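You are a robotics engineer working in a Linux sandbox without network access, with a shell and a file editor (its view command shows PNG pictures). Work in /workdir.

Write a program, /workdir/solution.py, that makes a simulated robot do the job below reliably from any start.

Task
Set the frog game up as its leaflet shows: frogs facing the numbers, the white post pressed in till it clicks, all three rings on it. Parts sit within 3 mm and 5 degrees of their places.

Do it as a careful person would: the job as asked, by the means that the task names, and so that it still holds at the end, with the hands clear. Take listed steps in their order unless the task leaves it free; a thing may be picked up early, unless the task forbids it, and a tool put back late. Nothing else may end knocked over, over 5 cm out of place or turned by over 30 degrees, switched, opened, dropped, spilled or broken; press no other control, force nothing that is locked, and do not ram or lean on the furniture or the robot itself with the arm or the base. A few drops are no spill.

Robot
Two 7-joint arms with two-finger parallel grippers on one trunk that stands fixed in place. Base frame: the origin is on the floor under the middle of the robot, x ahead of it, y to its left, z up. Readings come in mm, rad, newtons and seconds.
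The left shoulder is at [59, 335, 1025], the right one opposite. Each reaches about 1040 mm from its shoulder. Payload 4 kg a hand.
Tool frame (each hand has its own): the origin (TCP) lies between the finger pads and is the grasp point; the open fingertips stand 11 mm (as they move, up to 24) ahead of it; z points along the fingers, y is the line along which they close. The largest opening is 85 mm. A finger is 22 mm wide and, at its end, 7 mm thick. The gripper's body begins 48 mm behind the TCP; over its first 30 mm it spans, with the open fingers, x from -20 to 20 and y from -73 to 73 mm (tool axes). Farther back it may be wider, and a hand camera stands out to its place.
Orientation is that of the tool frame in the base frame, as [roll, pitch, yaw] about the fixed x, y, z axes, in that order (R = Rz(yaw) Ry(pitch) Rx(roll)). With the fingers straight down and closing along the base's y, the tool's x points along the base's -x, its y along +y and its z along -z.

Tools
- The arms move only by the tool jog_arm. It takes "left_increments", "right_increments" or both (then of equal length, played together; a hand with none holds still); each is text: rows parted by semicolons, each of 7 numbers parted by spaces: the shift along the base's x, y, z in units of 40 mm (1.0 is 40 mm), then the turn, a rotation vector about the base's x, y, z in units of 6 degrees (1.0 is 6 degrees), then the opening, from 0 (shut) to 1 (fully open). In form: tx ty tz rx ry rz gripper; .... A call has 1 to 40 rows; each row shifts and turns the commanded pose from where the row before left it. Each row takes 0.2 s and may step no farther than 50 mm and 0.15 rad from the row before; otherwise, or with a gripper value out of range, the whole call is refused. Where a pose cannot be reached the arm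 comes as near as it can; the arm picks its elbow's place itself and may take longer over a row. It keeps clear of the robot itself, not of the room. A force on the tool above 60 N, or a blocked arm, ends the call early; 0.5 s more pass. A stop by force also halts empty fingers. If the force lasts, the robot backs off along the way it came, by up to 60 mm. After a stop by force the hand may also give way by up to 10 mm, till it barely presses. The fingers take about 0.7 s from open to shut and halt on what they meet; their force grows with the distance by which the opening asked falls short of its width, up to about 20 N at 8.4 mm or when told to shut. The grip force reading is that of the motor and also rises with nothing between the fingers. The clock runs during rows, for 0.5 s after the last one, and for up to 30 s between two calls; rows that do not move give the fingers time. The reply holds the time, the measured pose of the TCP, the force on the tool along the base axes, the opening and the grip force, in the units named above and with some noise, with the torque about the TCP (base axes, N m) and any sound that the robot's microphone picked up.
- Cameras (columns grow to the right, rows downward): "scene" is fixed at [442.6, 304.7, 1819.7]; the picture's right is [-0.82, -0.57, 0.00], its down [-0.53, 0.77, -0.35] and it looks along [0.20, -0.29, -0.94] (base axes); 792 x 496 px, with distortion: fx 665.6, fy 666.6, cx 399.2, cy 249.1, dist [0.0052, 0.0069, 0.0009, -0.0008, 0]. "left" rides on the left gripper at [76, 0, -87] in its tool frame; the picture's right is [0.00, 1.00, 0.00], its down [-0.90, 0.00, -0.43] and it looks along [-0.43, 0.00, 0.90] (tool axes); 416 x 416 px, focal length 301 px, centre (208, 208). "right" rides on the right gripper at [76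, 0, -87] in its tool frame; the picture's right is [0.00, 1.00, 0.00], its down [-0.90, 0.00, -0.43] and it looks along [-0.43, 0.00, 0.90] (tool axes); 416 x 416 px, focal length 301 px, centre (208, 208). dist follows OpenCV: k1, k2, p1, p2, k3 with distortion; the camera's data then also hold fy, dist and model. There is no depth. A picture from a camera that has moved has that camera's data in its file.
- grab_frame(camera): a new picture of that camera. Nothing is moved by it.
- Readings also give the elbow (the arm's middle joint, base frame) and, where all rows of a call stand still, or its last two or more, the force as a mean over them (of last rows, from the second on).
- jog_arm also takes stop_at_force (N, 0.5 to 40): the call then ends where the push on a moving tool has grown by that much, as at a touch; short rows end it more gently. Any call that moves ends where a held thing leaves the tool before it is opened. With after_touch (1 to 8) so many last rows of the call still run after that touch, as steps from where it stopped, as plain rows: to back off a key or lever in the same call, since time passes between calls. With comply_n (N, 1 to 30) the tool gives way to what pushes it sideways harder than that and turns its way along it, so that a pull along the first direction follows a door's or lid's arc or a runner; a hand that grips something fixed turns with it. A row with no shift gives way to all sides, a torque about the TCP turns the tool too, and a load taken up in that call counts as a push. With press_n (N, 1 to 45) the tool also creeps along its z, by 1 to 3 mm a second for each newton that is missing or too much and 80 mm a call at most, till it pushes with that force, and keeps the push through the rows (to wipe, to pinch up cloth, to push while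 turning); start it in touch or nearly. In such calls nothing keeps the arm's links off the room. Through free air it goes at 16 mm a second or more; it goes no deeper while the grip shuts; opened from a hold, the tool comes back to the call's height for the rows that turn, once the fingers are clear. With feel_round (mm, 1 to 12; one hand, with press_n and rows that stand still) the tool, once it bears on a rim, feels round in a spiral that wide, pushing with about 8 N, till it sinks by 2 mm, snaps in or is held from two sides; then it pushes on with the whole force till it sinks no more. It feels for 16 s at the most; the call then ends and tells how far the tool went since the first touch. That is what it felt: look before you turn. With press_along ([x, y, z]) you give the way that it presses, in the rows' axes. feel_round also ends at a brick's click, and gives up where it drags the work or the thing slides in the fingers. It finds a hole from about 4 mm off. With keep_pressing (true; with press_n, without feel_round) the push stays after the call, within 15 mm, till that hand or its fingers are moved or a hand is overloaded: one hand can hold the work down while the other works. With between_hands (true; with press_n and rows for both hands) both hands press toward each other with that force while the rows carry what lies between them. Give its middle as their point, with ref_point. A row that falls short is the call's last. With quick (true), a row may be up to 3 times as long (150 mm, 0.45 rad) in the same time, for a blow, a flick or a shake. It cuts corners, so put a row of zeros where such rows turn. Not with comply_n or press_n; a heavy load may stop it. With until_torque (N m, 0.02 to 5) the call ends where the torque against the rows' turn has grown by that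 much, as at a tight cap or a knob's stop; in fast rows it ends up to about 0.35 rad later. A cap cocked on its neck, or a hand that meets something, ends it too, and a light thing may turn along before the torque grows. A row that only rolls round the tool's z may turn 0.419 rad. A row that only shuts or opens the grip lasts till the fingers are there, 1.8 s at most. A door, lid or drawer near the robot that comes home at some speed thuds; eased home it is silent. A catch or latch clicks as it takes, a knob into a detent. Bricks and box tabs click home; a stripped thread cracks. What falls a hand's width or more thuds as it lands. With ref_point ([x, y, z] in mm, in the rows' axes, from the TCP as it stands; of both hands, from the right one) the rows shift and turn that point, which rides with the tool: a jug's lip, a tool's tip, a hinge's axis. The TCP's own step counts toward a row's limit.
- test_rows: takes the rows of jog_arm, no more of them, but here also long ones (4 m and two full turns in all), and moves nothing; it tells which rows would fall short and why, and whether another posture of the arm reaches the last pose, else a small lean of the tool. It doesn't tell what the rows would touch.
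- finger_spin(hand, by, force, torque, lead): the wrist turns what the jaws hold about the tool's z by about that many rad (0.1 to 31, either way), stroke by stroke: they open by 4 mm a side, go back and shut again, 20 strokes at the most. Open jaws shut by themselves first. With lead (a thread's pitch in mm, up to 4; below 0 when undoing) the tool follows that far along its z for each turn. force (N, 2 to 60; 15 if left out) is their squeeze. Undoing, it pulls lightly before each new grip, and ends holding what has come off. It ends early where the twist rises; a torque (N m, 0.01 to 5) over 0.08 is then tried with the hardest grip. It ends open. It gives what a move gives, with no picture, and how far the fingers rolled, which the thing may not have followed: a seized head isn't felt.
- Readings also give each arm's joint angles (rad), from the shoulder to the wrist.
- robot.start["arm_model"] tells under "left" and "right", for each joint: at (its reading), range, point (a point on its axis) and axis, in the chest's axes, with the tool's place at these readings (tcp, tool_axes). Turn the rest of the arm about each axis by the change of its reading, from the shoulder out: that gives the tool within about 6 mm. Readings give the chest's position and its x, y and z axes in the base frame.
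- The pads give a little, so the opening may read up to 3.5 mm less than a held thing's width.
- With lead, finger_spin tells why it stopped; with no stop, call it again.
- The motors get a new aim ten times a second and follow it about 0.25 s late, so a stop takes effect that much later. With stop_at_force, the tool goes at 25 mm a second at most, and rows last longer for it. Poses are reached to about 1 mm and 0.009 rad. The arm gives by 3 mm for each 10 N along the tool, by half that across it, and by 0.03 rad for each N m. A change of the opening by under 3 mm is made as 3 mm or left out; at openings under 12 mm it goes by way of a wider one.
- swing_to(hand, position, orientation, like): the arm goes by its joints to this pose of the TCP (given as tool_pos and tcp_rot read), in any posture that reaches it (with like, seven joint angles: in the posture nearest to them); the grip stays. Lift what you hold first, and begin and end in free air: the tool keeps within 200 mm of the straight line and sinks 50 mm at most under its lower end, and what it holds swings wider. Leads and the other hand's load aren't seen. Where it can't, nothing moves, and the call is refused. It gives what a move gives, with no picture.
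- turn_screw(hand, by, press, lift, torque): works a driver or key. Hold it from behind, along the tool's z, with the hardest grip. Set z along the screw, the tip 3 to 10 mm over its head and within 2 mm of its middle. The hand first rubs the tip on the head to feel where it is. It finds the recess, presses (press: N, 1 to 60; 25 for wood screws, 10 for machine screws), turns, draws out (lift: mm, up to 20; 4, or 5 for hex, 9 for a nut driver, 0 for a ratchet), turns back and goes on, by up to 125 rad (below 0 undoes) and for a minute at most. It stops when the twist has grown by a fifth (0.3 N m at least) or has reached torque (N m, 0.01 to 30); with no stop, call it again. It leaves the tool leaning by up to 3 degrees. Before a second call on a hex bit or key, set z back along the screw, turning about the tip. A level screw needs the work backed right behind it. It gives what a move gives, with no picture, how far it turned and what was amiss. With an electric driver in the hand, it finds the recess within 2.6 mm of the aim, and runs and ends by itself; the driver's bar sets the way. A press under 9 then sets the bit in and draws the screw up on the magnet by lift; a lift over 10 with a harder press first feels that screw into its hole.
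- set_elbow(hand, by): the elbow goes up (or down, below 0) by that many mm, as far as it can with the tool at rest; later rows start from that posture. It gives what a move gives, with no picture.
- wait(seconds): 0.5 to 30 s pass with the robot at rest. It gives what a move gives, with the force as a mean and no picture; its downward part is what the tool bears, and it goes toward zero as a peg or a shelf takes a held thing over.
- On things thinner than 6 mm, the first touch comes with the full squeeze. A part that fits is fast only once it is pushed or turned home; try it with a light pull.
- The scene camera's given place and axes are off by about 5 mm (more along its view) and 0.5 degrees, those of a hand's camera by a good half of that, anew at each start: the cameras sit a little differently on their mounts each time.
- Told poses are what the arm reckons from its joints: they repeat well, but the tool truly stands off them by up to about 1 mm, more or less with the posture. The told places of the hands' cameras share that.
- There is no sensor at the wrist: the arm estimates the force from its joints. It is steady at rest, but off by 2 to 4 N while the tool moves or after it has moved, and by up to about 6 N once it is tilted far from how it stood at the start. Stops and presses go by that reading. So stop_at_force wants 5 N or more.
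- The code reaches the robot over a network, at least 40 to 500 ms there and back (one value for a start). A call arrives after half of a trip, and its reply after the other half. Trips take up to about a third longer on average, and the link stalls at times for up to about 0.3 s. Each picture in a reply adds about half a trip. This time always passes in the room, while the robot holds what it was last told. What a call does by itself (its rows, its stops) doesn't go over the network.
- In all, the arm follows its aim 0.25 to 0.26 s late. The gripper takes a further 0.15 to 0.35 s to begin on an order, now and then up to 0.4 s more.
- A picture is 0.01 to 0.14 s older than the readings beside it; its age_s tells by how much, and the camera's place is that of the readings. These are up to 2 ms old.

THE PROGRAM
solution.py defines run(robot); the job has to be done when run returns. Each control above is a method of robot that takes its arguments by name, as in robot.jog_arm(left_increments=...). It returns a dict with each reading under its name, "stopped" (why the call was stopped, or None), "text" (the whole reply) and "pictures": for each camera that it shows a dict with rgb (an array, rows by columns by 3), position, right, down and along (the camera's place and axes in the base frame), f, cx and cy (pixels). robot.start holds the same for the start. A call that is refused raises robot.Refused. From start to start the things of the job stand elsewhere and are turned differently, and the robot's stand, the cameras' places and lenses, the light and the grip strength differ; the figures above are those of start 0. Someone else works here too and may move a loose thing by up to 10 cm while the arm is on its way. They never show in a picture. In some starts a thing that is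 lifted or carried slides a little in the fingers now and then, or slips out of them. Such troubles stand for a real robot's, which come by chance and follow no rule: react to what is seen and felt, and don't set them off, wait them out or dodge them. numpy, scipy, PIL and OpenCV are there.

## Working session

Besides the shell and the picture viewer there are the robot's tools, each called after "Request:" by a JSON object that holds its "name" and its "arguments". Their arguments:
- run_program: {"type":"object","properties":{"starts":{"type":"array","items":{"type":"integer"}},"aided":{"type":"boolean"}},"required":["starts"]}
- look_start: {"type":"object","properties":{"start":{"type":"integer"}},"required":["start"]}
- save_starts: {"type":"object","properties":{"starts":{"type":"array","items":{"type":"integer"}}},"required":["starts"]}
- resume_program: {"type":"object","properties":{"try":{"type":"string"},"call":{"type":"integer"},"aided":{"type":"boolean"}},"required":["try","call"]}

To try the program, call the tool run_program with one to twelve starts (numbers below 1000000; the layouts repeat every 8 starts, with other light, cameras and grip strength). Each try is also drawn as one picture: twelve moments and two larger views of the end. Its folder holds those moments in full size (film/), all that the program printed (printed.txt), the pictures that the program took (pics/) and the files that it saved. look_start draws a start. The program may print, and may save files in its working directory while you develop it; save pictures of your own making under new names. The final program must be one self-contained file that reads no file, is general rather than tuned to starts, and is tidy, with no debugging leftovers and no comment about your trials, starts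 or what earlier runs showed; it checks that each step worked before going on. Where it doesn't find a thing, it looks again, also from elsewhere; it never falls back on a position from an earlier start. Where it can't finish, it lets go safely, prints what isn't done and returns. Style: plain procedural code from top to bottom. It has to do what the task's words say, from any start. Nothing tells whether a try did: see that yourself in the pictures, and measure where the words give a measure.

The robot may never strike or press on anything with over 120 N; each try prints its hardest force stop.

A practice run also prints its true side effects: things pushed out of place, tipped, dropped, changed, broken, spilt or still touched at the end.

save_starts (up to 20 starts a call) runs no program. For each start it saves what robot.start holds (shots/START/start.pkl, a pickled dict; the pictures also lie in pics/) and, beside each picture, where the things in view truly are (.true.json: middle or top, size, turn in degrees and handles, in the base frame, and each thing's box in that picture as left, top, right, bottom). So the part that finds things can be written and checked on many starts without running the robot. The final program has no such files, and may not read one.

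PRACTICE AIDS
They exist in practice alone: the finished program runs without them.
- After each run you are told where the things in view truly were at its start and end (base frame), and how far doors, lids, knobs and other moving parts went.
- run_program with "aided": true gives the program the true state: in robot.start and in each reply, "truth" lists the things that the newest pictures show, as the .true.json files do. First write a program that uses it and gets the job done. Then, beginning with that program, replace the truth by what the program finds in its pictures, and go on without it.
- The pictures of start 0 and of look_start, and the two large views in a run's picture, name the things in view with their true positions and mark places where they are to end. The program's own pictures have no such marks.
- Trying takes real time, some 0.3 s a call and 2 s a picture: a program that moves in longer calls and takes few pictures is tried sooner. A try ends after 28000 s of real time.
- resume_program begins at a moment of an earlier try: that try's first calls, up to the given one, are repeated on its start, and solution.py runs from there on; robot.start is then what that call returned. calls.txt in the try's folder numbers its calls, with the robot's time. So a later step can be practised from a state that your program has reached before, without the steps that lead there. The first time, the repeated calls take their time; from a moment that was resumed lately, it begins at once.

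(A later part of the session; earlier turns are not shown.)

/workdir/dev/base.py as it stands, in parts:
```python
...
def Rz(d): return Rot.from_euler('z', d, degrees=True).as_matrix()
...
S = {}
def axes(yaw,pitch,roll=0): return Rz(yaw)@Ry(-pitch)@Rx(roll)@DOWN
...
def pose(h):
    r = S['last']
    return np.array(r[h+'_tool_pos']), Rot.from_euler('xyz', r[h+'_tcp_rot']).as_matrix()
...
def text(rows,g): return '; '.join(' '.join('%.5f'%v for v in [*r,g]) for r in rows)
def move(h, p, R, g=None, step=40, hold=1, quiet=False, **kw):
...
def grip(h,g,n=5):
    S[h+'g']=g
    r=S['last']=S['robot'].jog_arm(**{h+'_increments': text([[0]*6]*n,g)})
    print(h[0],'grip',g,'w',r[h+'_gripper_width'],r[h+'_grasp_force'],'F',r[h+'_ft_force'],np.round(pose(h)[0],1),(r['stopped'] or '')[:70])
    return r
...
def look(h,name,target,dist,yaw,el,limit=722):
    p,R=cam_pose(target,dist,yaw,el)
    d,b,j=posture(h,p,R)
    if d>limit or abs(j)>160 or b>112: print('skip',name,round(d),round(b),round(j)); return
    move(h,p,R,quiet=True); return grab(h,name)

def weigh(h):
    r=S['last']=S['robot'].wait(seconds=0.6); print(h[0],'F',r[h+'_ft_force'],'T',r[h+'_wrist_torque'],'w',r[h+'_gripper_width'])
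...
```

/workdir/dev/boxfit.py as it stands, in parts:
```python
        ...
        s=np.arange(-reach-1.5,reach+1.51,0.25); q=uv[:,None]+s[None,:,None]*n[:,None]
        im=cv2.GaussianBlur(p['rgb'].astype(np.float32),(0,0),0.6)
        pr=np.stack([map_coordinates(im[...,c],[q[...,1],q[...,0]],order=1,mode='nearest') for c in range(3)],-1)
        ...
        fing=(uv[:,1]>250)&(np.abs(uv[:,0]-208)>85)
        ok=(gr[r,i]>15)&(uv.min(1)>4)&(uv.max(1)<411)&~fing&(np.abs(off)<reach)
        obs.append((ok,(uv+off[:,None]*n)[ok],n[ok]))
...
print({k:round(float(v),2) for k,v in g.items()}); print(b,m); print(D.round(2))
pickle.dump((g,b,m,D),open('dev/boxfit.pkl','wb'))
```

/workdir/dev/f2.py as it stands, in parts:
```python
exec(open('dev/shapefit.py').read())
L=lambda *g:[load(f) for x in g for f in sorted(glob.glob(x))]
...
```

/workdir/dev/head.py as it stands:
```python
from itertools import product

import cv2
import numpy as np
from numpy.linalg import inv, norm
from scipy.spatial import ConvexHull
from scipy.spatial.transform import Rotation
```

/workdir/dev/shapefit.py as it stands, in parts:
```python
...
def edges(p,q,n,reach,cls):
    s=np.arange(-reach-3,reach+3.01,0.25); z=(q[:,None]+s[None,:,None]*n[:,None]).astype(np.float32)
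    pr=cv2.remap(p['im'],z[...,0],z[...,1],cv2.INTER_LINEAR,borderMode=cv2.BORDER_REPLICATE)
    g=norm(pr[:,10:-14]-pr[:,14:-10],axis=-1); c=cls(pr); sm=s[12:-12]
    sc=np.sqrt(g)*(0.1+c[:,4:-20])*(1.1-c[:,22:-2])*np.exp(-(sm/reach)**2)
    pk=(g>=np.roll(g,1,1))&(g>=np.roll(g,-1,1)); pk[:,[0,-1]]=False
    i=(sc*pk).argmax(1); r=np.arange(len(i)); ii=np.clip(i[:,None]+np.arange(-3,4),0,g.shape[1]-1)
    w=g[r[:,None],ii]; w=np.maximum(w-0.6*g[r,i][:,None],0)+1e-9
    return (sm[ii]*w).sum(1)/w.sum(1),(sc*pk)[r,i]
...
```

View /workdir/v/a.png

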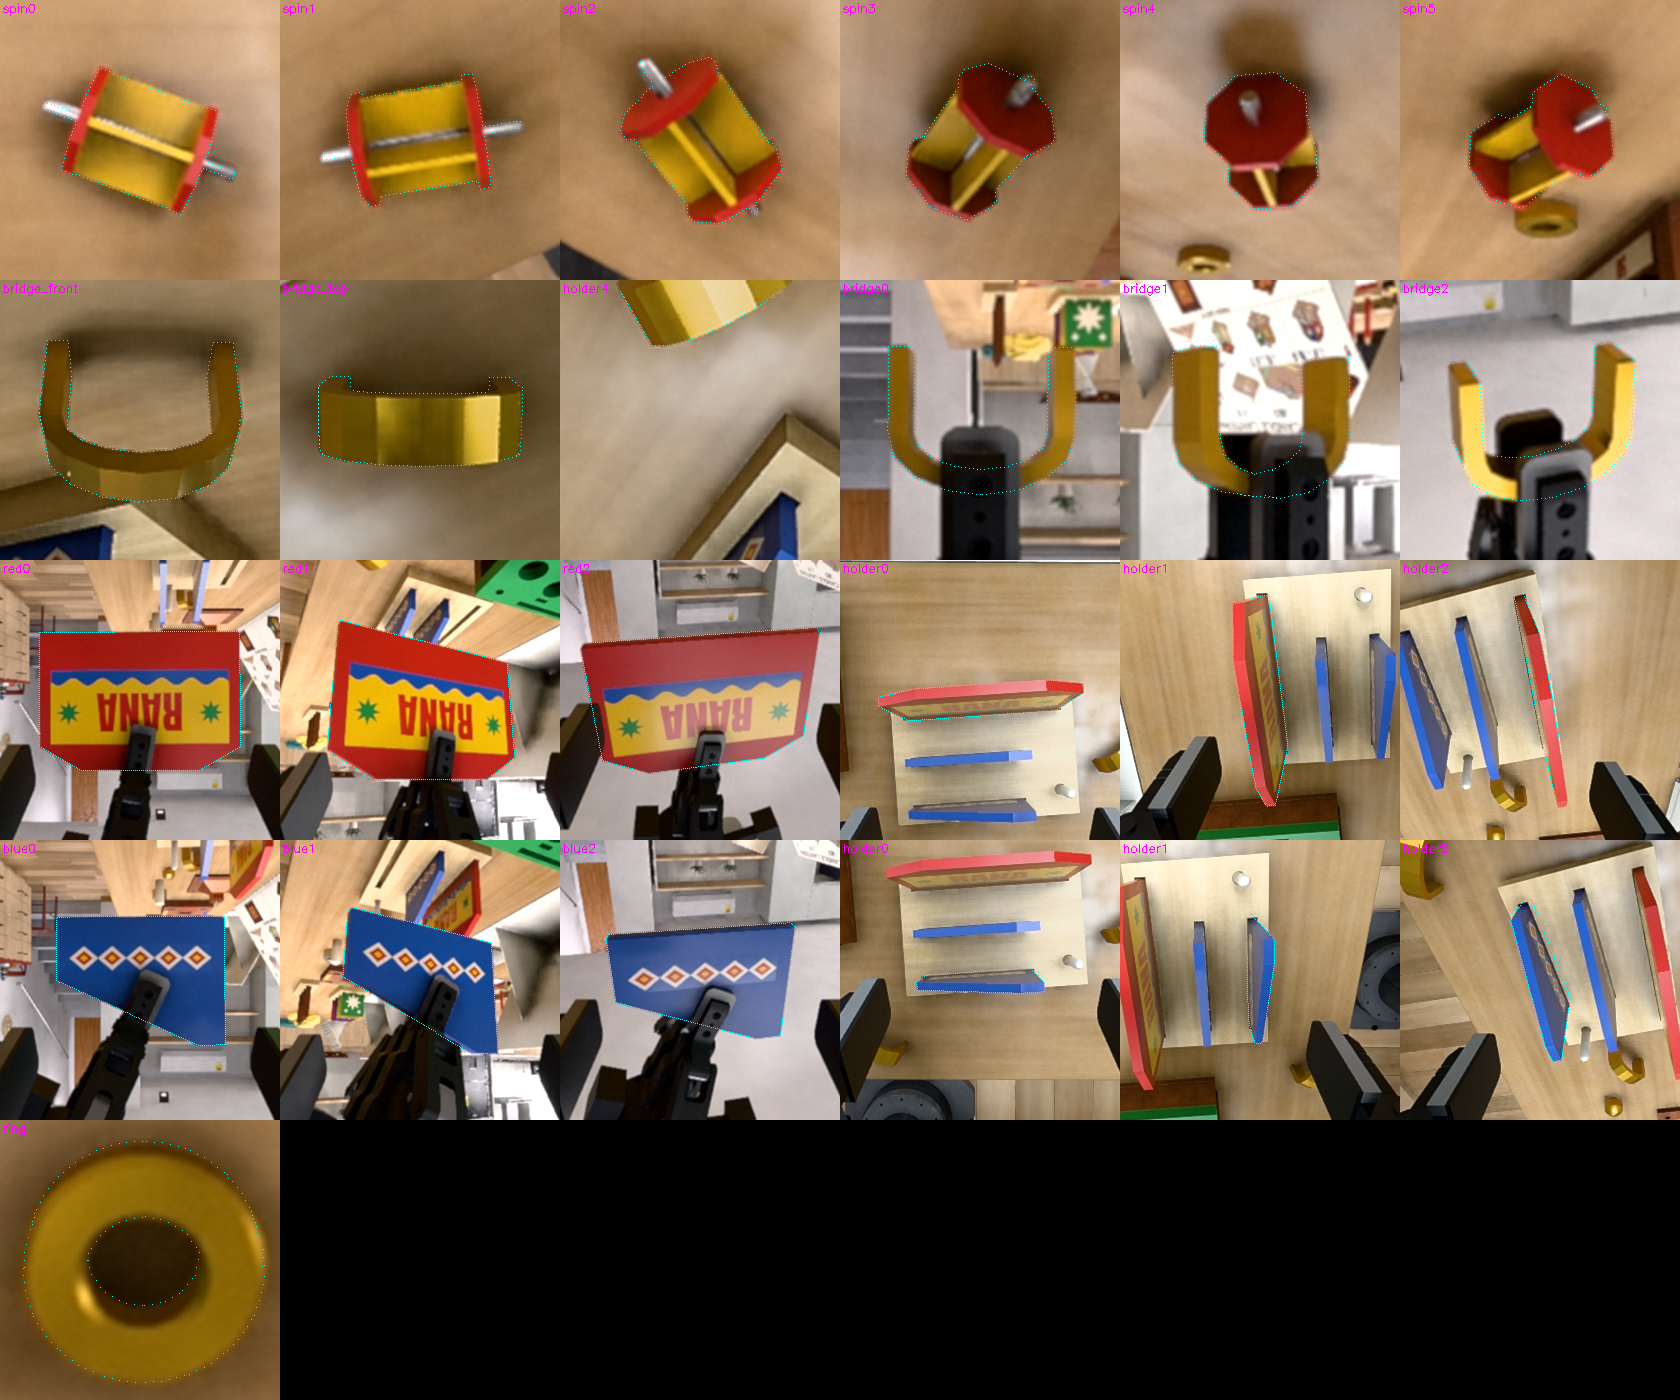

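```bash
cd /workdir; for gm in 1.6 2.2; do sed "s/im=cv2.GaussianBlur(p\['rgb'\].astype(np.float32),(0,0),0.6)/im=cv2.GaussianBlur((255*(p['rgb']\/255.)**$gm).astype(np.float32),(0,0),0.6)/; s/gr\[r,i\]>15/gr[r,i]>6/; s/dev\/boxfit.pkl/dev\/boxfit2.pkl/" dev/boxfit.py > dev/t.py; python3 dev/t.py | sed -n 6,9p; 
sed "s/g=norm(pr\[:,10:-14\]-pr\[:,14:-10\],axis=-1)/pl=cv2.remap(cv2.GaussianBlur((255*(p['rgb']\/255.)**$gm).astype(np.float32),(0,0),0.6),z[...,0],z[...,1],cv2.INTER_LINEAR); g=norm(pl[:,10:-14]-pl[:,14:-10],axis=-1)/" dev/shapefit.py > dev/t2.py; sed 's/dev\/shapefit.py/dev\/t2.py/' dev/f2.py > dev/t3.py; python3 dev/t3.py | cut -c1-150; sed 's/dev\/shapefit.py/dev\/t2.py/' dev/f1.py > dev/t3.py; python3 dev/t3.py | tail -4; done
```

```text
1.5 5694 0.10169913703505266
{'z': 803.8, 'hw': 110.04, 'u0': -99.96, 'u1': 99.96, 'fu': -67.98, 'fv': 48.04, 'fr': 15.26, 'mu': -21.95, 'mv': 61.04, 'mr': 15.27, 'pu': -77.95, 'pv': -92.03, 'pr': 4.98, 'su0': -30.2, 'su1': -13.7, 's1a': 34.24, 's1b': 40.78, 's2a': 81.32, 's2b': 87.78, 'bu0': 85.97, 'bu1': 94.22, 'bv': 85.28, 'eu0': -45.19, 'eu1': 75.28, 'ev0': 95.9, 'ev1': 104.21}
[739.79739186  -9.88524539   5.49338959] {'left': array([-1.90243275, -0.02281091,  2.6876319 ,  0.19063357,  0.03532463,
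       -0.07199241]), 'right': array([-0.92154719, -1.20460717, -0.21162252,  0.06978385,  0.1202519 ,
n 836 med 0.285
spin [14.75, 13.85, 17.12, 0.92, 27.69, 14.74, 1.28, 553.1, 140.47, 754.7, -19.89]
n 901 med 0.184
bridge [26.5, 24.34, 24.68, 31.29, 18.51, 37.11, 10.37, 40.43, 42.13, 20.64, 23.13, 19.67, 28.64, 14.62, 32.7, 7.84, 35.03, 35.89, 8.16, 539.17, -162.
n 1392 med 0.17
red [84.74, 97.36, 50.03, 117.3, 3.88, 0.57, -0.01, 1.31, -0.28, -0.06, -0.12, 719.09, -281.36, 745.62, 4.31]
n 1098 med 0.136
blue [59.81, 45.28, -39.9, 91.29, 4.0, -0.59, 1.39, 0.49, 0.0, -0.07, -0.05, 613.89, -269.23, 745.38, 4.32]
n 89 med 0.275
ring [14.31, 7.0, 9.0, 657.71, 257.76, 740.0]
n 1436 med 0.296
[4.3, 18.2, 24.3, 18.6, 14.7, 29.4, -15.7, 24.8, 14.0, 18.1, 5.9, -5.9, -10.6, 40.0, 15.8, 18.3, 6.7, 37.7, 10.5, 17.9, 10.4, 14.1, 5.5, 7.6, 1.5, -10.1, 10.4, 47.6, 5.3, -14.1, 14.1, 12.2, 4.4, 12.2, 4.0, -20.3, 15.2, 1.1, 6.4, 7.8, 2.8, 26.4, 23.0, 11.1, 567.4, 288.8, 739.9, 4.9]
n 1014 med 0.274
[17.09, 14.96, 11.23, 560.11, 290.17, 739.77, -0.76, 0.65]
1.5 5682 0.07829319219442252
{'z': 803.8, 'hw': 110.07, 'u0': -100.04, 'u1': 100.04, 'fu': -67.99, 'fv': 48.03, 'fr': 15.36, 'mu': -21.98, 'mv': 61.02, 'mr': 15.37, 'pu': -77.98, 'pv': -92.04, 'pr': 5.07, 'su0': -30.29, 'su1': -13.64, 's1a': 34.18, 's1b': 40.86, 's2a': 81.25, 's2b': 87.86, 'bu0': 85.85, 'bu1': 94.28, 'bv': 85.37, 'eu0': -45.32, 'eu1': 75.35, 'ev0': 95.82, 'ev1': 104.28}
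[739.83576556  -9.88311511   5.49094229] {'left': array([-1.88918327, -0.05289617,  2.70727451,  0.18423518,  0.02970288,
       -0.07133154]), 'right': array([-0.9154253 , -1.20494255, -0.22367619,  0.07230074,  0.1200806 ,
n 826 med 0.287
spin [14.81, 13.85, 17.16, 0.98, 27.64, 14.7, 1.31, 553.1, 140.43, 754.71, -19.84]
n 903 med 0.184
bridge [26.44, 22.08, 24.77, 31.2, 18.57, 37.17, 10.25, 40.46, 42.01, 20.59, 23.08, 19.66, 28.74, 14.62, 32.79, 7.88, 35.19, 36.05, 8.27, 539.13, -161
n 1388 med 0.187
red [84.87, 97.47, 50.14, 117.42, 3.9, 0.54, 0.03, 1.21, -0.29, -0.08, -0.09, 719.1, -281.42, 745.49, 4.31]
n 1082 med 0.143
blue [59.87, 45.45, -39.88, 91.38, 4.02, -0.58, 1.39, 0.42, -0.03, -0.07, -0.04, 613.87, -269.22, 745.27, 4.31]
n 79 med 0.216
ring [14.33, 7.0, 9.0, 657.7, 257.68, 740.0]
n 1349 med 0.283
[4.2, 18.4, 24.4, 18.5, 14.3, 28.9, -15.6, 24.6, 14.2, 18.1, 6.0, -6.0, -10.5, 39.7, 15.8, 18.4, 6.7, 37.9, 10.7, 18.1, 10.4, 13.9, 5.3, 7.2, 3.8, -10.5, 10.1, 47.1, 5.6, -14.0, 14.2, 12.1, 4.5, 12.2, 4.9, -19.0, 14.6, 1.5, 7.6, 6.0, 2.6, 26.5, 22.9, 11.3, 567.4, 288.9, 740.0, 5.0]
n 963 med 0.284
[17.14, 14.93, 11.28, 560.11, 290.18, 739.82, -0.79, 0.66]
```

```bash
cd /workdir; cat > dev/e5.py <<'EOF'
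def jog(h,rows,**kw):
    r=S['last']=S['robot'].jog_arm(**{h+'_increments': text([[*(np.array(x[:3])/40),*(np.array(x[3:])/6)] for x in rows],S[h+'g'])},**kw); return r
def run(robot):
    S['robot']=robot; S['last']=robot.start
    h='right'
    move('left',[450,350,1000],axes(180,-10),quiet=True)
    for P,R in (([740,-10,900],axes(-175,-25)),([740,-60,920],axes(-100,-35))):
        P=np.array(P,float)
        move(h,P+[0,0,30],R,quiet=True); move(h,P,R,step=10,hold=2)
        for i in range(4): move(h,P,R,hold=2)
        o=pose(h)[0]
        for d in ([.3,0,0],[.3,0,0],[-.3,0,0],[-.3,0,0],[0,.3,0],[0,-.3,0],[0,0,-1],[0,0,-1],[0,0,-2],[0,0,0],[0,0,2]):
            jog(h,[d+[0,0,0]]+[[0]*6]*2); q=pose(h)[0]; print('  step',d,np.round(q-o,1),S['last'][h+'_ft_force']); o=q
    # drag the box by the web between two front holes
    B=Rz(5.5); c=np.array([739.8,-9.9,804])
    R=B@axes(-180,-10); tip=c+B@[-68,-24,-8]; P=tip-R[:,2]*22
    move(h,P+[0,0,40],R,g=41/85,hold=3); move(h,P,R,step=4,hold=2); grip(h,0); weigh(h)
    rp=(c-pose(h)[0]).round(1).tolist()
    jog(h,[[-1.5,0,0,0,0,0]]*10); print(S['last'][h+'_ft_force'],S['last'][h+'_wrist_torque'],S['last'][h+'_gripper_width'])
    jog(h,[[-2.5,0,0,0,0,-1.75]]*20,ref_point=rp); print(S['last'][h+'_ft_force'],S['last'][h+'_wrist_torque'],S['last'][h+'_gripper_width'],S['last']['stopped'])
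    grip(h,41/85); jog(h,[[0,0,10,0,0,0]]*6)
    look(h,'after',[680,-10,804],280,-180,-10)
EOF
cat dev/base.py dev/e5.py > solution.py
```

```text
(no output)
```

Request:
{"name": "run_program", "arguments": {"starts": [8]}}

```text
start 8: the program ran to its end; ended at 78 s after 45 calls; force stops 0; side effects: none; picture: runs/008_start8/film.png
truly, at the start (base frame, mm): frog game box middle [739.0, -10.0, 786.0], turned -85.0 degrees; red back board middle [719.0, -281.0, 804.0], turned -86.0 degrees; blue side board middle [666.0, -265.0, 791.0], turned -86.0 degrees; brass bridge middle [539.0, -161.0, 761.0], turned -116.0 degrees; blue side board middle [614.0, -269.0, 791.0], turned -86.0 degrees; brass bridge middle [673.0, -435.0, 761.0], turned -55.0 degrees; big brass frog middle [755.0, 268.0, 772.0], turned -59.0 degrees; small brass frog middle [746.0, 349.0, 763.0], turned -65.0 degrees; small brass frog middle [744.0, 158.0, 763.0], turned -100.0 degrees; paddle spinner middle [553.0, 141.0, 755.0], turned -110.0 degrees; throwing ring middle [686.0, 356.0, 744.0], turned -78.0 degrees; throwing ring middle [659.0, 258.0, 744.0], turned -94.0 degrees; throwing ring middle [589.0, 54.0, 744.0], turned -71.0 degrees; white ring post middle [633.0, -367.0, 775.0], turned -86.0 degrees; board holder middle [667.0, -285.0, 750.0], turned -86.0 degrees
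truly, at the end (base frame, mm): frog game box middle [679.0, -4.0, 786.0], turned -114.0 degrees; red back board middle [719.0, -281.0, 804.0], turned -86.0 degrees; blue side board middle [666.0, -265.0, 791.0], turned -86.0 degrees; brass bridge middle [539.0, -161.0, 761.0], turned -116.0 degrees; blue side board middle [614.0, -269.0, 791.0], turned -86.0 degrees; brass bridge middle [673.0, -435.0, 761.0], turned -55.0 degrees; big brass frog middle [755.0, 268.0, 772.0], turned -59.0 degrees; small brass frog middle [746.0, 349.0, 763.0], turned -65.0 degrees; small brass frog middle [744.0, 158.0, 763.0], turned -100.0 degrees; paddle spinner middle [553.0, 141.0, 755.0], turned -110.0 degrees; throwing ring middle [686.0, 356.0, 744.0], turned -78.0 degrees; throwing ring middle [659.0, 258.0, 744.0], turned -94.0 degrees; throwing ring middle [583.0, 58.0, 744.0], turned -72.0 degrees; white ring post middle [633.0, -367.0, 775.0], turned -86.0 degrees; board holder middle [667.0, -285.0, 750.0], turned -86.0 degrees; frog game leaflet middle [989.0, 200.0, 873.0], turned -90.0 degrees
 -10. 900.] err [ 0.5  0.3 -0.7] [0.2 0.1 0.2]  pred [653.  52. -39.] j67 [ 48. -25.] F [-1.4, -1.2, 1.9] w 85.1
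r [740. -10. 900.] err [0.4 0.4 0.7] [-0.3  0.  -0.3]  pred [653.  52. -39.] j67 [ 49. -26.] F [-2.8, -0.7, 1.2] w 85.1
  step [0.3, 0, 0] [ 0.   0.  -0.1] [-2.8, -0.8, 1.1]
  step [0.3, 0, 0] [0. 0. 0.] [-2.8, -0.7, 1.1]
  step [-0.3, 0, 0] [0. 0. 0.] [-2.9, -0.7, 1.1]
  step [-0.3, 0, 0] [0. 0. 0.] [-2.8, -0.8, 1.2]
  step [0, 0.3, 0] [0. 0. 0.] [-2.8, -0.7, 1.1]
  step [0, -0.3, 0] [0. 0. 0.] [-2.9, -0.7, 1.1]
  step [0, 0, -1] [-0.2  0.1 -1.2] [-3.1, -0.7, 1.7]
  step [0, 0, -1] [ 0.3 -0.1 -1.1] [-2.7, -1.2, 1.9]
  step [0, 0, -2] [ 0.   0.1 -1.9] [-1.4, -1.8, 1.7]
  step [0, 0, 0] [0.  0.  0.1] [-1.4, -1.7, 1.8]
  step [0, 0, 2] [0.1 0.1 1.9] [-1.1, -1.8, 0.8]
r [740. -60. 920.] err [ 0.6 -0.1 -0.1] [-0.  -0.1 -0.1]  pred [674.  64.  77.] j67 [63. 70.] F [-3.0, -1.2, 1.9] w 85.1
r [740. -60. 920.] err [ 0.5  0.  -0.3] [-0.  -0.1 -0.1]  pred [674.  64.  77.] j67 [63. 70.] F [-3.0, -1.2, 2.0] w 85.1
r [740. -60. 920.] err [-0.4  0.5  0.1] [-0.1  0.3  0.2]  pred [674.  64.  77.] j67 [63. 70.] F [-3.1, -1.7, 0.9] w 85.1
r [740. -60. 920.] err [-0.1 -0.5  0.3] [-0.1  0.3  0.2]  pred [674.  64.  77.] j67 [63. 70.] F [-2.5, -1.5, 1.0] w 85.1
r [740. -60. 920.] err [-0.4  0.3  0.2] [ 0.  -0.3 -0.2]  pred [674.  64.  77.] j67 [62. 70.] F [-1.6, -2.3, 0.7] w 85.1
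  step [0.3, 0, 0] [ 0.9  0.2 -0.2] [-1.8, -2.3, 0.0]
  step [0.3, 0, 0] [0.  0.  0.3] [-1.8, -2.3, -0.1]
  step [-0.3, 0, 0] [ 0.   0.  -0.1] [-1.8, -2.4, -0.1]
  step [-0.3, 0, 0] [-0.5  0.  -0.4] [-1.5, -2.5, 0.0]
  step [0, 0.3, 0] [-0.2  0.  -0.2] [-0.9, -1.8, 0.2]
  step [0, -0.3, 0] [0.  0.  0.2] [-0.9, -1.8, 0.2]
  step [0, 0, -1] [-0.2  0.1 -1.1] [-1.3, -1.7, 1.0]
  step [0, 0, -1] [ 0.  -0.1 -1.2] [-1.6, -2.0, 1.0]
  step [0, 0, -2] [ 0.3 -0.2 -1.9] [-1.0, -0.7, 2.2]
  step [0, 0, 0] [0.  0.  0.2] [-1.1, -0.7, 2.2]
  step [0, 0, 2] [-0.2 -0.1  2.3] [-1.0, -0.4, 1.0]
r [671. -41. 858.] err [ 0.2 -0.1 -0.2] [ 0.  -0.1  0. ]  pred [643.  61. -32.] j67 [ 58. -21.] F [-3.4, -2.0, 1.5] w 41.3
r [671. -41. 818.] err [ 0.3 -0.2 -0.4] [ 0.1 -0.1  0. ]  pred [636.  56. -33.] j67 [ 54. -21.] F [-1.1, -0.7, 1.7] w 41.3
r grip 0 w 16.8 30.9 F [-2.1, 0.0, 0.3] [670.3 -40.5 817.2] 
r F [-2.2, 0.7, 0.3] T [0.25, -0.04, -0.13] w 16.8
[4.7, -1.2, 0.6] [0.23, 0.18, -0.06] 16.8
[2.1, -1.4, 1.5] [0.31, -0.36, 0.64] 18.4 None
r grip 0.4823529411764706 w 40.8 0.2 F [-0.1, -1.1, 2.2] [604.5   2.6 818.5]
```

```bash
cd /workdir; ls -la . dev src runs shots start0 | head -150; cat dev/head.py; cat src/10_geometry.py
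```

```text
.:
total 44
drwxr-xr-x  9 agent agent 4096 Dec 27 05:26 .
drwxr-xr-x 22 root  root  4096 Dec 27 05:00 ..
drwxr-xr-x  2 agent agent 4096 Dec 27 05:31 dev
drwxr-xr-x  2 agent agent 4096 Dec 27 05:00 pics
drwxr-xr-x  9 agent agent 4096 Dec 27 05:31 runs
drwxr-xr-x 18 agent agent 4096 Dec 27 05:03 shots
-rw-r--r--  1 agent agent 6410 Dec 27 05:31 solution.py
drwxr-xr-x  2 agent agent 4096 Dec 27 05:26 src
drwxr-xr-x  3 agent agent 4096 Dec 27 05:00 start0
drwxr-xr-x  2 agent agent 4096 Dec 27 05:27 v

dev:
total 112
drwxr-xr-x 2 agent agent 4096 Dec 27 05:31 .
drwxr-xr-x 9 agent agent 4096 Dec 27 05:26 ..
-rw-r--r-- 1 agent agent 4958 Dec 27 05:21 base.py
-rw-r--r-- 1 agent agent 1899 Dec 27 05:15 boxfit.pkl
-rw-r--r-- 1 agent agent 4297 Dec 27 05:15 boxfit.py
-rw-r--r-- 1 agent agent 1899 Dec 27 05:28 boxfit2.pkl
-rw-r--r-- 1 agent agent  526 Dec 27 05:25 col.py
-rw-r--r-- 1 agent agent 1794 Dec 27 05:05 e1.py
-rw-r--r-- 1 agent agent 1203 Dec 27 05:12 e2.py
-rw-r--r-- 1 agent agent 1481 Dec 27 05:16 e3.py
-rw-r--r-- 1 agent agent 2760 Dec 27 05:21 e4.py
-rw-r--r-- 1 agent agent 1452 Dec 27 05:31 e5.py
-rw-r--r-- 1 agent agent 1461 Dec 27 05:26 f1.py
-rw-r--r-- 1 agent agent 3794 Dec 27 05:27 f2.py
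-rw-r--r-- 1 agent agent  512 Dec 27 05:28 frog.npy
-rw-r--r-- 1 agent agent  179 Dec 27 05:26 head.py
-rw-r--r-- 1 agent agent 1534 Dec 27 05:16 ov.py
-rw-r--r-- 1 agent agent 1189 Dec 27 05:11 rect.py
-rw-r--r-- 1 agent agent 4495 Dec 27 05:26 shapefit.py
-rw-r--r-- 1 agent agent  844 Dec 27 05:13 sheet.py
-rw-r--r-- 1 agent agent 4315 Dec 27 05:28 t.py
-rw-r--r-- 1 agent agent 4619 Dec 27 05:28 t2.py
-rw-r--r-- 1 agent agent 1455 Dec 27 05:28 t3.py

runs:
total 36
drwxr-xr-x 9 agent agent 4096 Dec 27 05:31 .
drwxr-xr-x 9 agent agent 4096 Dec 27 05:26 ..
drwxr-xr-x 3 agent agent 4096 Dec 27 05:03 002_start1
drwxr-xr-x 4 agent agent 4096 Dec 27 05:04 003_start0
drwxr-xr-x 4 agent agent 4096 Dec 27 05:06 004_start0
drwxr-xr-x 4 agent agent 4096 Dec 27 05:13 005_start0
drwxr-xr-x 4 agent agent 4096 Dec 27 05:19 006_start0
drwxr-xr-x 4 agent agent 4096 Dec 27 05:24 007_start0
drwxr-xr-x 4 agent agent 4096 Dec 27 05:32 008_start8

shots:
total 72
drwxr-xr-x 18 agent agent 4096 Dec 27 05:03 .
drwxr-xr-x  9 agent agent 4096 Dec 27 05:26 ..
drwxr-xr-x  3 agent agent 4096 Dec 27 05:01 0
drwxr-xr-x  3 agent agent 4096 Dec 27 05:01 1
drwxr-xr-x  3 agent agent 4096 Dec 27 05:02 10
drwxr-xr-x  3 agent agent 4096 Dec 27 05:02 11
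drwxr-xr-x  3 agent agent 4096 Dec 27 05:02 12
drwxr-xr-x  3 agent agent 4096 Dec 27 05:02 13
drwxr-xr-x  3 agent agent 4096 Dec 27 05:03 14
drwxr-xr-x  3 agent agent 4096 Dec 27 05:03 15
drwxr-xr-x  3 agent agent 4096 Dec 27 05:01 2
drwxr-xr-x  3 agent agent 4096 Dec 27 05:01 3
drwxr-xr-x  3 agent agent 4096 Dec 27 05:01 4
drwxr-xr-x  3 agent agent 4096 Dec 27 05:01 5
drwxr-xr-x  3 agent agent 4096 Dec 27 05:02 6
drwxr-xr-x  3 agent agent 4096 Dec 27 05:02 7
drwxr-xr-x  3 agent agent 4096 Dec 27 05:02 8
drwxr-xr-x  3 agent agent 4096 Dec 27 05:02 9

src:
total 12
drwxr-xr-x 2 agent agent 4096 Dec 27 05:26 .
drwxr-xr-x 9 agent agent 4096 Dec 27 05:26 ..
-rw-r--r-- 1 agent agent 2329 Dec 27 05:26 10_geometry.py

start0:
total 12
drwxr-xr-x 3 agent agent 4096 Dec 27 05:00 .
drwxr-xr-x 9 agent agent 4096 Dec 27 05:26 ..
drwxr-xr-x 2 agent agent 4096 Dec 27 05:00 pics
from itertools import product

import cv2
import numpy as np
from numpy.linalg import inv, norm
from scipy.spatial import ConvexHull
from scipy.spatial.transform import Rotation

# ---------------------------------------------------------------- frames and solids


def frame(at=(0, 0, 0), yaw=0, pitch=0, roll=0):
    """A pose as a 4 x 4 matrix, from a place in mm and angles in degrees."""
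    pose = np.eye(4)
    pose[:3, :3] = Rotation.from_euler("ZYX", [yaw, pitch, roll], degrees=True).as_matrix()
    pose[:3, 3] = at
    return pose


def apply(pose, points):
    return np.asarray(points) @ pose[:3, :3].T + pose[:3, 3]


def shifted(pose, by):
    """The pose moved along the base's axes."""
    return frame(by) @ pose


def raised(pose, height):
    return shifted(pose, (0, 0, height))


def nudged(pose, change):
    """The pose after a shift (mm) and a turn (degrees) in its own axes."""
    step = frame(change[:3])
    step[:3, :3] = Rotation.from_rotvec(change[3:], degrees=True).as_matrix()
    return pose @ step


def difference(first, second):
    """The shift and turn, in the first pose's axes, that lead to the second."""
    step = inv(first) @ second
    return np.r_[step[:3, 3], Rotation.from_matrix(step[:3, :3]).as_rotvec(degrees=True)]


def heading(pose):
    return np.degrees(np.arctan2(pose[1, 0], pose[0, 0]))


def solid(points):
    """A convex body: its corners and its face planes."""
    points = np.array(points, float)
    hull = ConvexHull(points)
    return points[hull.vertices], np.unique(hull.equations.round(6), axis=0)


def placed(pose, solids):
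    back = inv(pose)
    return [(apply(pose, corners), planes @ back) for corners, planes in solids]


def block(xs, ys, zs):
    return solid(list(product(xs, ys, zs)))


def plate(profile, xs):
    """A (y, z) profile drawn out along x."""
    return solid([(x, y, z) for x in xs for y, z in profile])


def circle(count, start=0.0):
    angles = np.radians(start + np.arange(count) * 360 / count)
    return np.c_[np.cos(angles), np.sin(angles)]


def turned(profile, count=24):
    """A (radius, z) profile turned about z."""
    return solid([(r * c, r * s, z) for r, z in profile for c, s in circle(count)])


def egg(centre, radii, pitch=0):
    rings = np.radians(np.arange(-75, 76, 15))
    ball = [(np.cos(a) * c, np.cos(a) * s, np.sin(a)) for a in rings for c, s in circle(20)]
    ball = np.array(ball + [(0, 0, -1), (0, 0, 1)])
    return solid(apply(frame(centre, pitch=pitch), ball * radii))
```

```bash
cd /workdir; cat dev/base.py; cat dev/e5.py; cat dev/sheet.py
```

```text
import time, pickle
import numpy as np
import cv2
from scipy.spatial.transform import Rotation as Rot

CAM_T = np.array([76., 0, -87.])
CAM_A = np.array([-0.4305, 0, 0.9026])
def Rz(d): return Rot.from_euler('z', d, degrees=True).as_matrix()
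def Ry(d): return Rot.from_euler('y', d, degrees=True).as_matrix()
def Rx(d): return Rot.from_euler('x', d, degrees=True).as_matrix()
DOWN = np.diag([-1., 1, -1])
SIDE={'left':1,'right':-1}
S = {}
def axes(yaw,pitch,roll=0): return Rz(yaw)@Ry(-pitch)@Rx(roll)@DOWN
def angles(R):
    a=Rot.from_matrix(R@DOWN).as_euler('ZYX',degrees=True); return np.array([a[0],-a[1],a[2]])
def pose(h):
    r = S['last']
    return np.array(r[h+'_tool_pos']), Rot.from_euler('xyz', r[h+'_tcp_rot']).as_matrix()
def posture(h,p,R):
    sh=np.array([59,335*SIDE[h],1025.]); w=np.array(p)-309.5*R[:,2]
    d=np.linalg.norm(w-sh); e=(w-sh)/d; dd=min(d,734)
    a=(421**2-314**2+dd*dd)/(2*dd); up=np.array([0,0.25*SIDE[h],1.]); up-=e*(up@e); up/=np.linalg.norm(up)
    el=sh+e*a+up*np.sqrt(max(421**2-a*a,0)); f=(w-el)/np.linalg.norm(w-el)
    a6=np.cross(f,R[:,2]); bend=np.degrees(np.arccos(f@R[:,2]))
    ang=np.degrees(np.arctan2(np.cross(a6,R[:,1])@R[:,2],a6@R[:,1]))
    return d,bend,SIDE[h]*((ang+360)%360-180)
def unwrap(h,yaw,j7):
    c=SIDE[h]*(165-j7); return c+(yaw-c+180)%360-180
def split(R):
    z=R[:,2]; ax=np.cross([0,0,-1.],z); n=np.linalg.norm(ax)
    lean=ax/max(n,1e-9)*np.degrees(np.arctan2(n,-z[2]))
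    Q=Rot.from_rotvec(lean,degrees=True).as_matrix().T@R@DOWN
    return np.array([lean[0],lean[1],np.degrees(np.arctan2(Q[1,0],Q[0,0]))])
def join(a): return Rot.from_rotvec([a[0],a[1],0],degrees=True).as_matrix()@Rz(a[2])@DOWN
def path(h,p,R,step=40):
    p0,R0=pose(h); a0=split(R0); a1=split(R)
    a0[2]=unwrap(h,a0[2],np.degrees(S['last'][h+'_joint angles'][6])); a1[2]=unwrap(h,a1[2],posture(h,p,R)[2])
    d=np.array(p)-p0
    n=int(max(1,np.ceil(np.linalg.norm(d)/step),np.ceil(np.linalg.norm(a1-a0)/7.5)))
    Rs=[join(a0+(a1-a0)*i/n) for i in range(n+1)]
    return [[*(d/n/40),*(np.degrees(Rot.from_matrix(Rs[i+1]@Rs[i].T).as_rotvec())/6)] for i in range(n)]
def text(rows,g): return '; '.join(' '.join('%.5f'%v for v in [*r,g]) for r in rows)
def move(h, p, R, g=None, step=40, hold=1, quiet=False, **kw):
    if g is None: g=S.get(h+'g',1)
    S[h+'g']=g
    rows=path(h,p,R,step)+[[0]*6]*hold
    while rows:
        r = S['robot'].jog_arm(**{h+'_increments': text(rows[:40],g)}, **kw); rows=rows[40:]
        S['last'] = r
        if r['stopped']: break
    q, Q = pose(h)
    e=np.degrees(Rot.from_matrix(Q@R.T).as_rotvec())
    if not quiet or np.linalg.norm(q-p)>2 or np.linalg.norm(e)>1:
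        print(h[0], np.round(p), 'err', np.round(q-p,1), np.round(e,1), (r['stopped'] or '')[:70], 'pred',np.round(posture(h,p,R)),'j67',np.round(np.degrees(r[h+'_joint angles'][5:])), 'F', r[h+'_ft_force'],'w',r[h+'_gripper_width'])
    return r
def grip(h,g,n=5):
    S[h+'g']=g
    r=S['last']=S['robot'].jog_arm(**{h+'_increments': text([[0]*6]*n,g)})
    print(h[0],'grip',g,'w',r[h+'_gripper_width'],r[h+'_grasp_force'],'F',r[h+'_ft_force'],np.round(pose(h)[0],1),(r['stopped'] or '')[:70])
    return r
def cam_pose(target, dist, yaw, el):
    R = axes(yaw,el-25.5)
    return np.array(target) - R@CAM_A*dist - R@CAM_T, R
def grab(h, name=None):
    r = S['robot'].grab_frame(camera=h)
    p = r['pictures'][h]
    if name:
        d = dict(p); d['reading'] = {k:v for k,v in S['last'].items() if k not in ('pictures',)}
        d['truth']=r.get('truth'); d['hand']=h
        pickle.dump(d, open(name+'.pkl','wb'))
    return p
def look(h,name,target,dist,yaw,el,limit=722):
    p,R=cam_pose(target,dist,yaw,el)
    d,b,j=posture(h,p,R)
    if d>limit or abs(j)>160 or b>112: print('skip',name,round(d),round(b),round(j)); return
    move(h,p,R,quiet=True); return grab(h,name)

def weigh(h):
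    r=S['last']=S['robot'].wait(seconds=0.6); print(h[0],'F',r[h+'_ft_force'],'T',r[h+'_wrist_torque'],'w',r[h+'_gripper_width'])
def pick(h,p,R,w,lift=80):
    p=np.array(p,float)
    move(h,p+[0,0,lift],R,g=min(1,(w+22)/85),quiet=True); weigh(h)
    move(h,p+[0,0,10],R,step=20,quiet=True); move(h,p,R,step=5,stop_at_force=8)
    grip(h,0); move(h,p+[0,0,lift],R,step=15,quiet=True); weigh(h)
def put(h,p,R,w,lift=80):
    p=np.array(p,float)
    move(h,p+[0,0,lift],R,quiet=True); move(h,p+[0,0,6],R,step=20,quiet=True); move(h,p+[0,0,1],R,step=2,quiet=True); press(h,6)
    grip(h,min(1,(w+16)/85)); move(h,p+[0,0,lift],R,step=20,quiet=True)

def press(h,n,rows=6,**kw):
    p0=pose(h)[0]; t0=S['last']['t']
    r=S['last']=S['robot'].jog_arm(**{h+'_increments': text([[0]*6]*rows,S[h+'g'])},press_n=n,press_along=[0,0,-1],**kw)
    ex=[l for l in r['text'].split('\n') if not l.startswith(('t:','left_','right_','chest','left joints','right joints'))]
    print(h[0],'press',n,kw,'moved',np.round(pose(h)[0]-p0,1),'z',r[h+'_tool_pos'][2],'F',r[h+'_ft_force'],'dt %.1f'%(r['t']-t0),ex)
    return r
def jog(h,rows,**kw):
    r=S['last']=S['robot'].jog_arm(**{h+'_increments': text([[*(np.array(x[:3])/40),*(np.array(x[3:])/6)] for x in rows],S[h+'g'])},**kw); return r
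def run(robot):
    S['robot']=robot; S['last']=robot.start
    h='right'
    move('left',[450,350,1000],axes(180,-10),quiet=True)
    for P,R in (([740,-10,900],axes(-175,-25)),([740,-60,920],axes(-100,-35))):
        P=np.array(P,float)
        move(h,P+[0,0,30],R,quiet=True); move(h,P,R,step=10,hold=2)
        for i in range(4): move(h,P,R,hold=2)
        o=pose(h)[0]
        for d in ([.3,0,0],[.3,0,0],[-.3,0,0],[-.3,0,0],[0,.3,0],[0,-.3,0],[0,0,-1],[0,0,-1],[0,0,-2],[0,0,0],[0,0,2]):
            jog(h,[d+[0,0,0]]+[[0]*6]*2); q=pose(h)[0]; print('  step',d,np.round(q-o,1),S['last'][h+'_ft_force']); o=q
    # drag the box by the web between two front holes
    B=Rz(5.5); c=np.array([739.8,-9.9,804])
    R=B@axes(-180,-10); tip=c+B@[-68,-24,-8]; P=tip-R[:,2]*22
    move(h,P+[0,0,40],R,g=41/85,hold=3); move(h,P,R,step=4,hold=2); grip(h,0); weigh(h)
    rp=(c-pose(h)[0]).round(1).tolist()
    jog(h,[[-1.5,0,0,0,0,0]]*10); print(S['last'][h+'_ft_force'],S['last'][h+'_wrist_torque'],S['last'][h+'_gripper_width'])
    jog(h,[[-2.5,0,0,0,0,-1.75]]*20,ref_point=rp); print(S['last'][h+'_ft_force'],S['last'][h+'_wrist_torque'],S['last'][h+'_gripper_width'],S['last']['stopped'])
    grip(h,41/85); jog(h,[[0,0,10,0,0,0]]*6)
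    look(h,'after',[680,-10,804],280,-180,-10)
import sys,pickle,numpy as np
from PIL import Image, ImageDraw
def sheet(files,out,cols=2,scale=2,crop=None,rot=False):
    ims=[]
    for f in files:
        im=Image.fromarray(pickle.load(open(f,'rb'))['rgb']) if f.endswith('pkl') else Image.open(f).convert('RGB')
        if rot: im=im.rotate(180)
        if crop: im=im.crop(crop)
        im=im.resize((int(im.width*scale),int(im.height*scale)),Image.LANCZOS)
        ImageDraw.Draw(im).text((4,4),f.split('/')[-1],fill=(255,0,255))
        ims.append(im)
    w,h=ims[0].size
    W=Image.new('RGB',(w*cols,h*((len(ims)+cols-1)//cols)))
    for i,im in enumerate(ims): W.paste(im,((i%cols)*w,(i//cols)*h))
    W.save(out)
if __name__=='__main__':
    out,cols,scale,crop=sys.argv[1:5]
    sheet(sys.argv[5:],out,int(cols),float(scale),None if crop=='-' else tuple(map(int,crop.split(','))))
```

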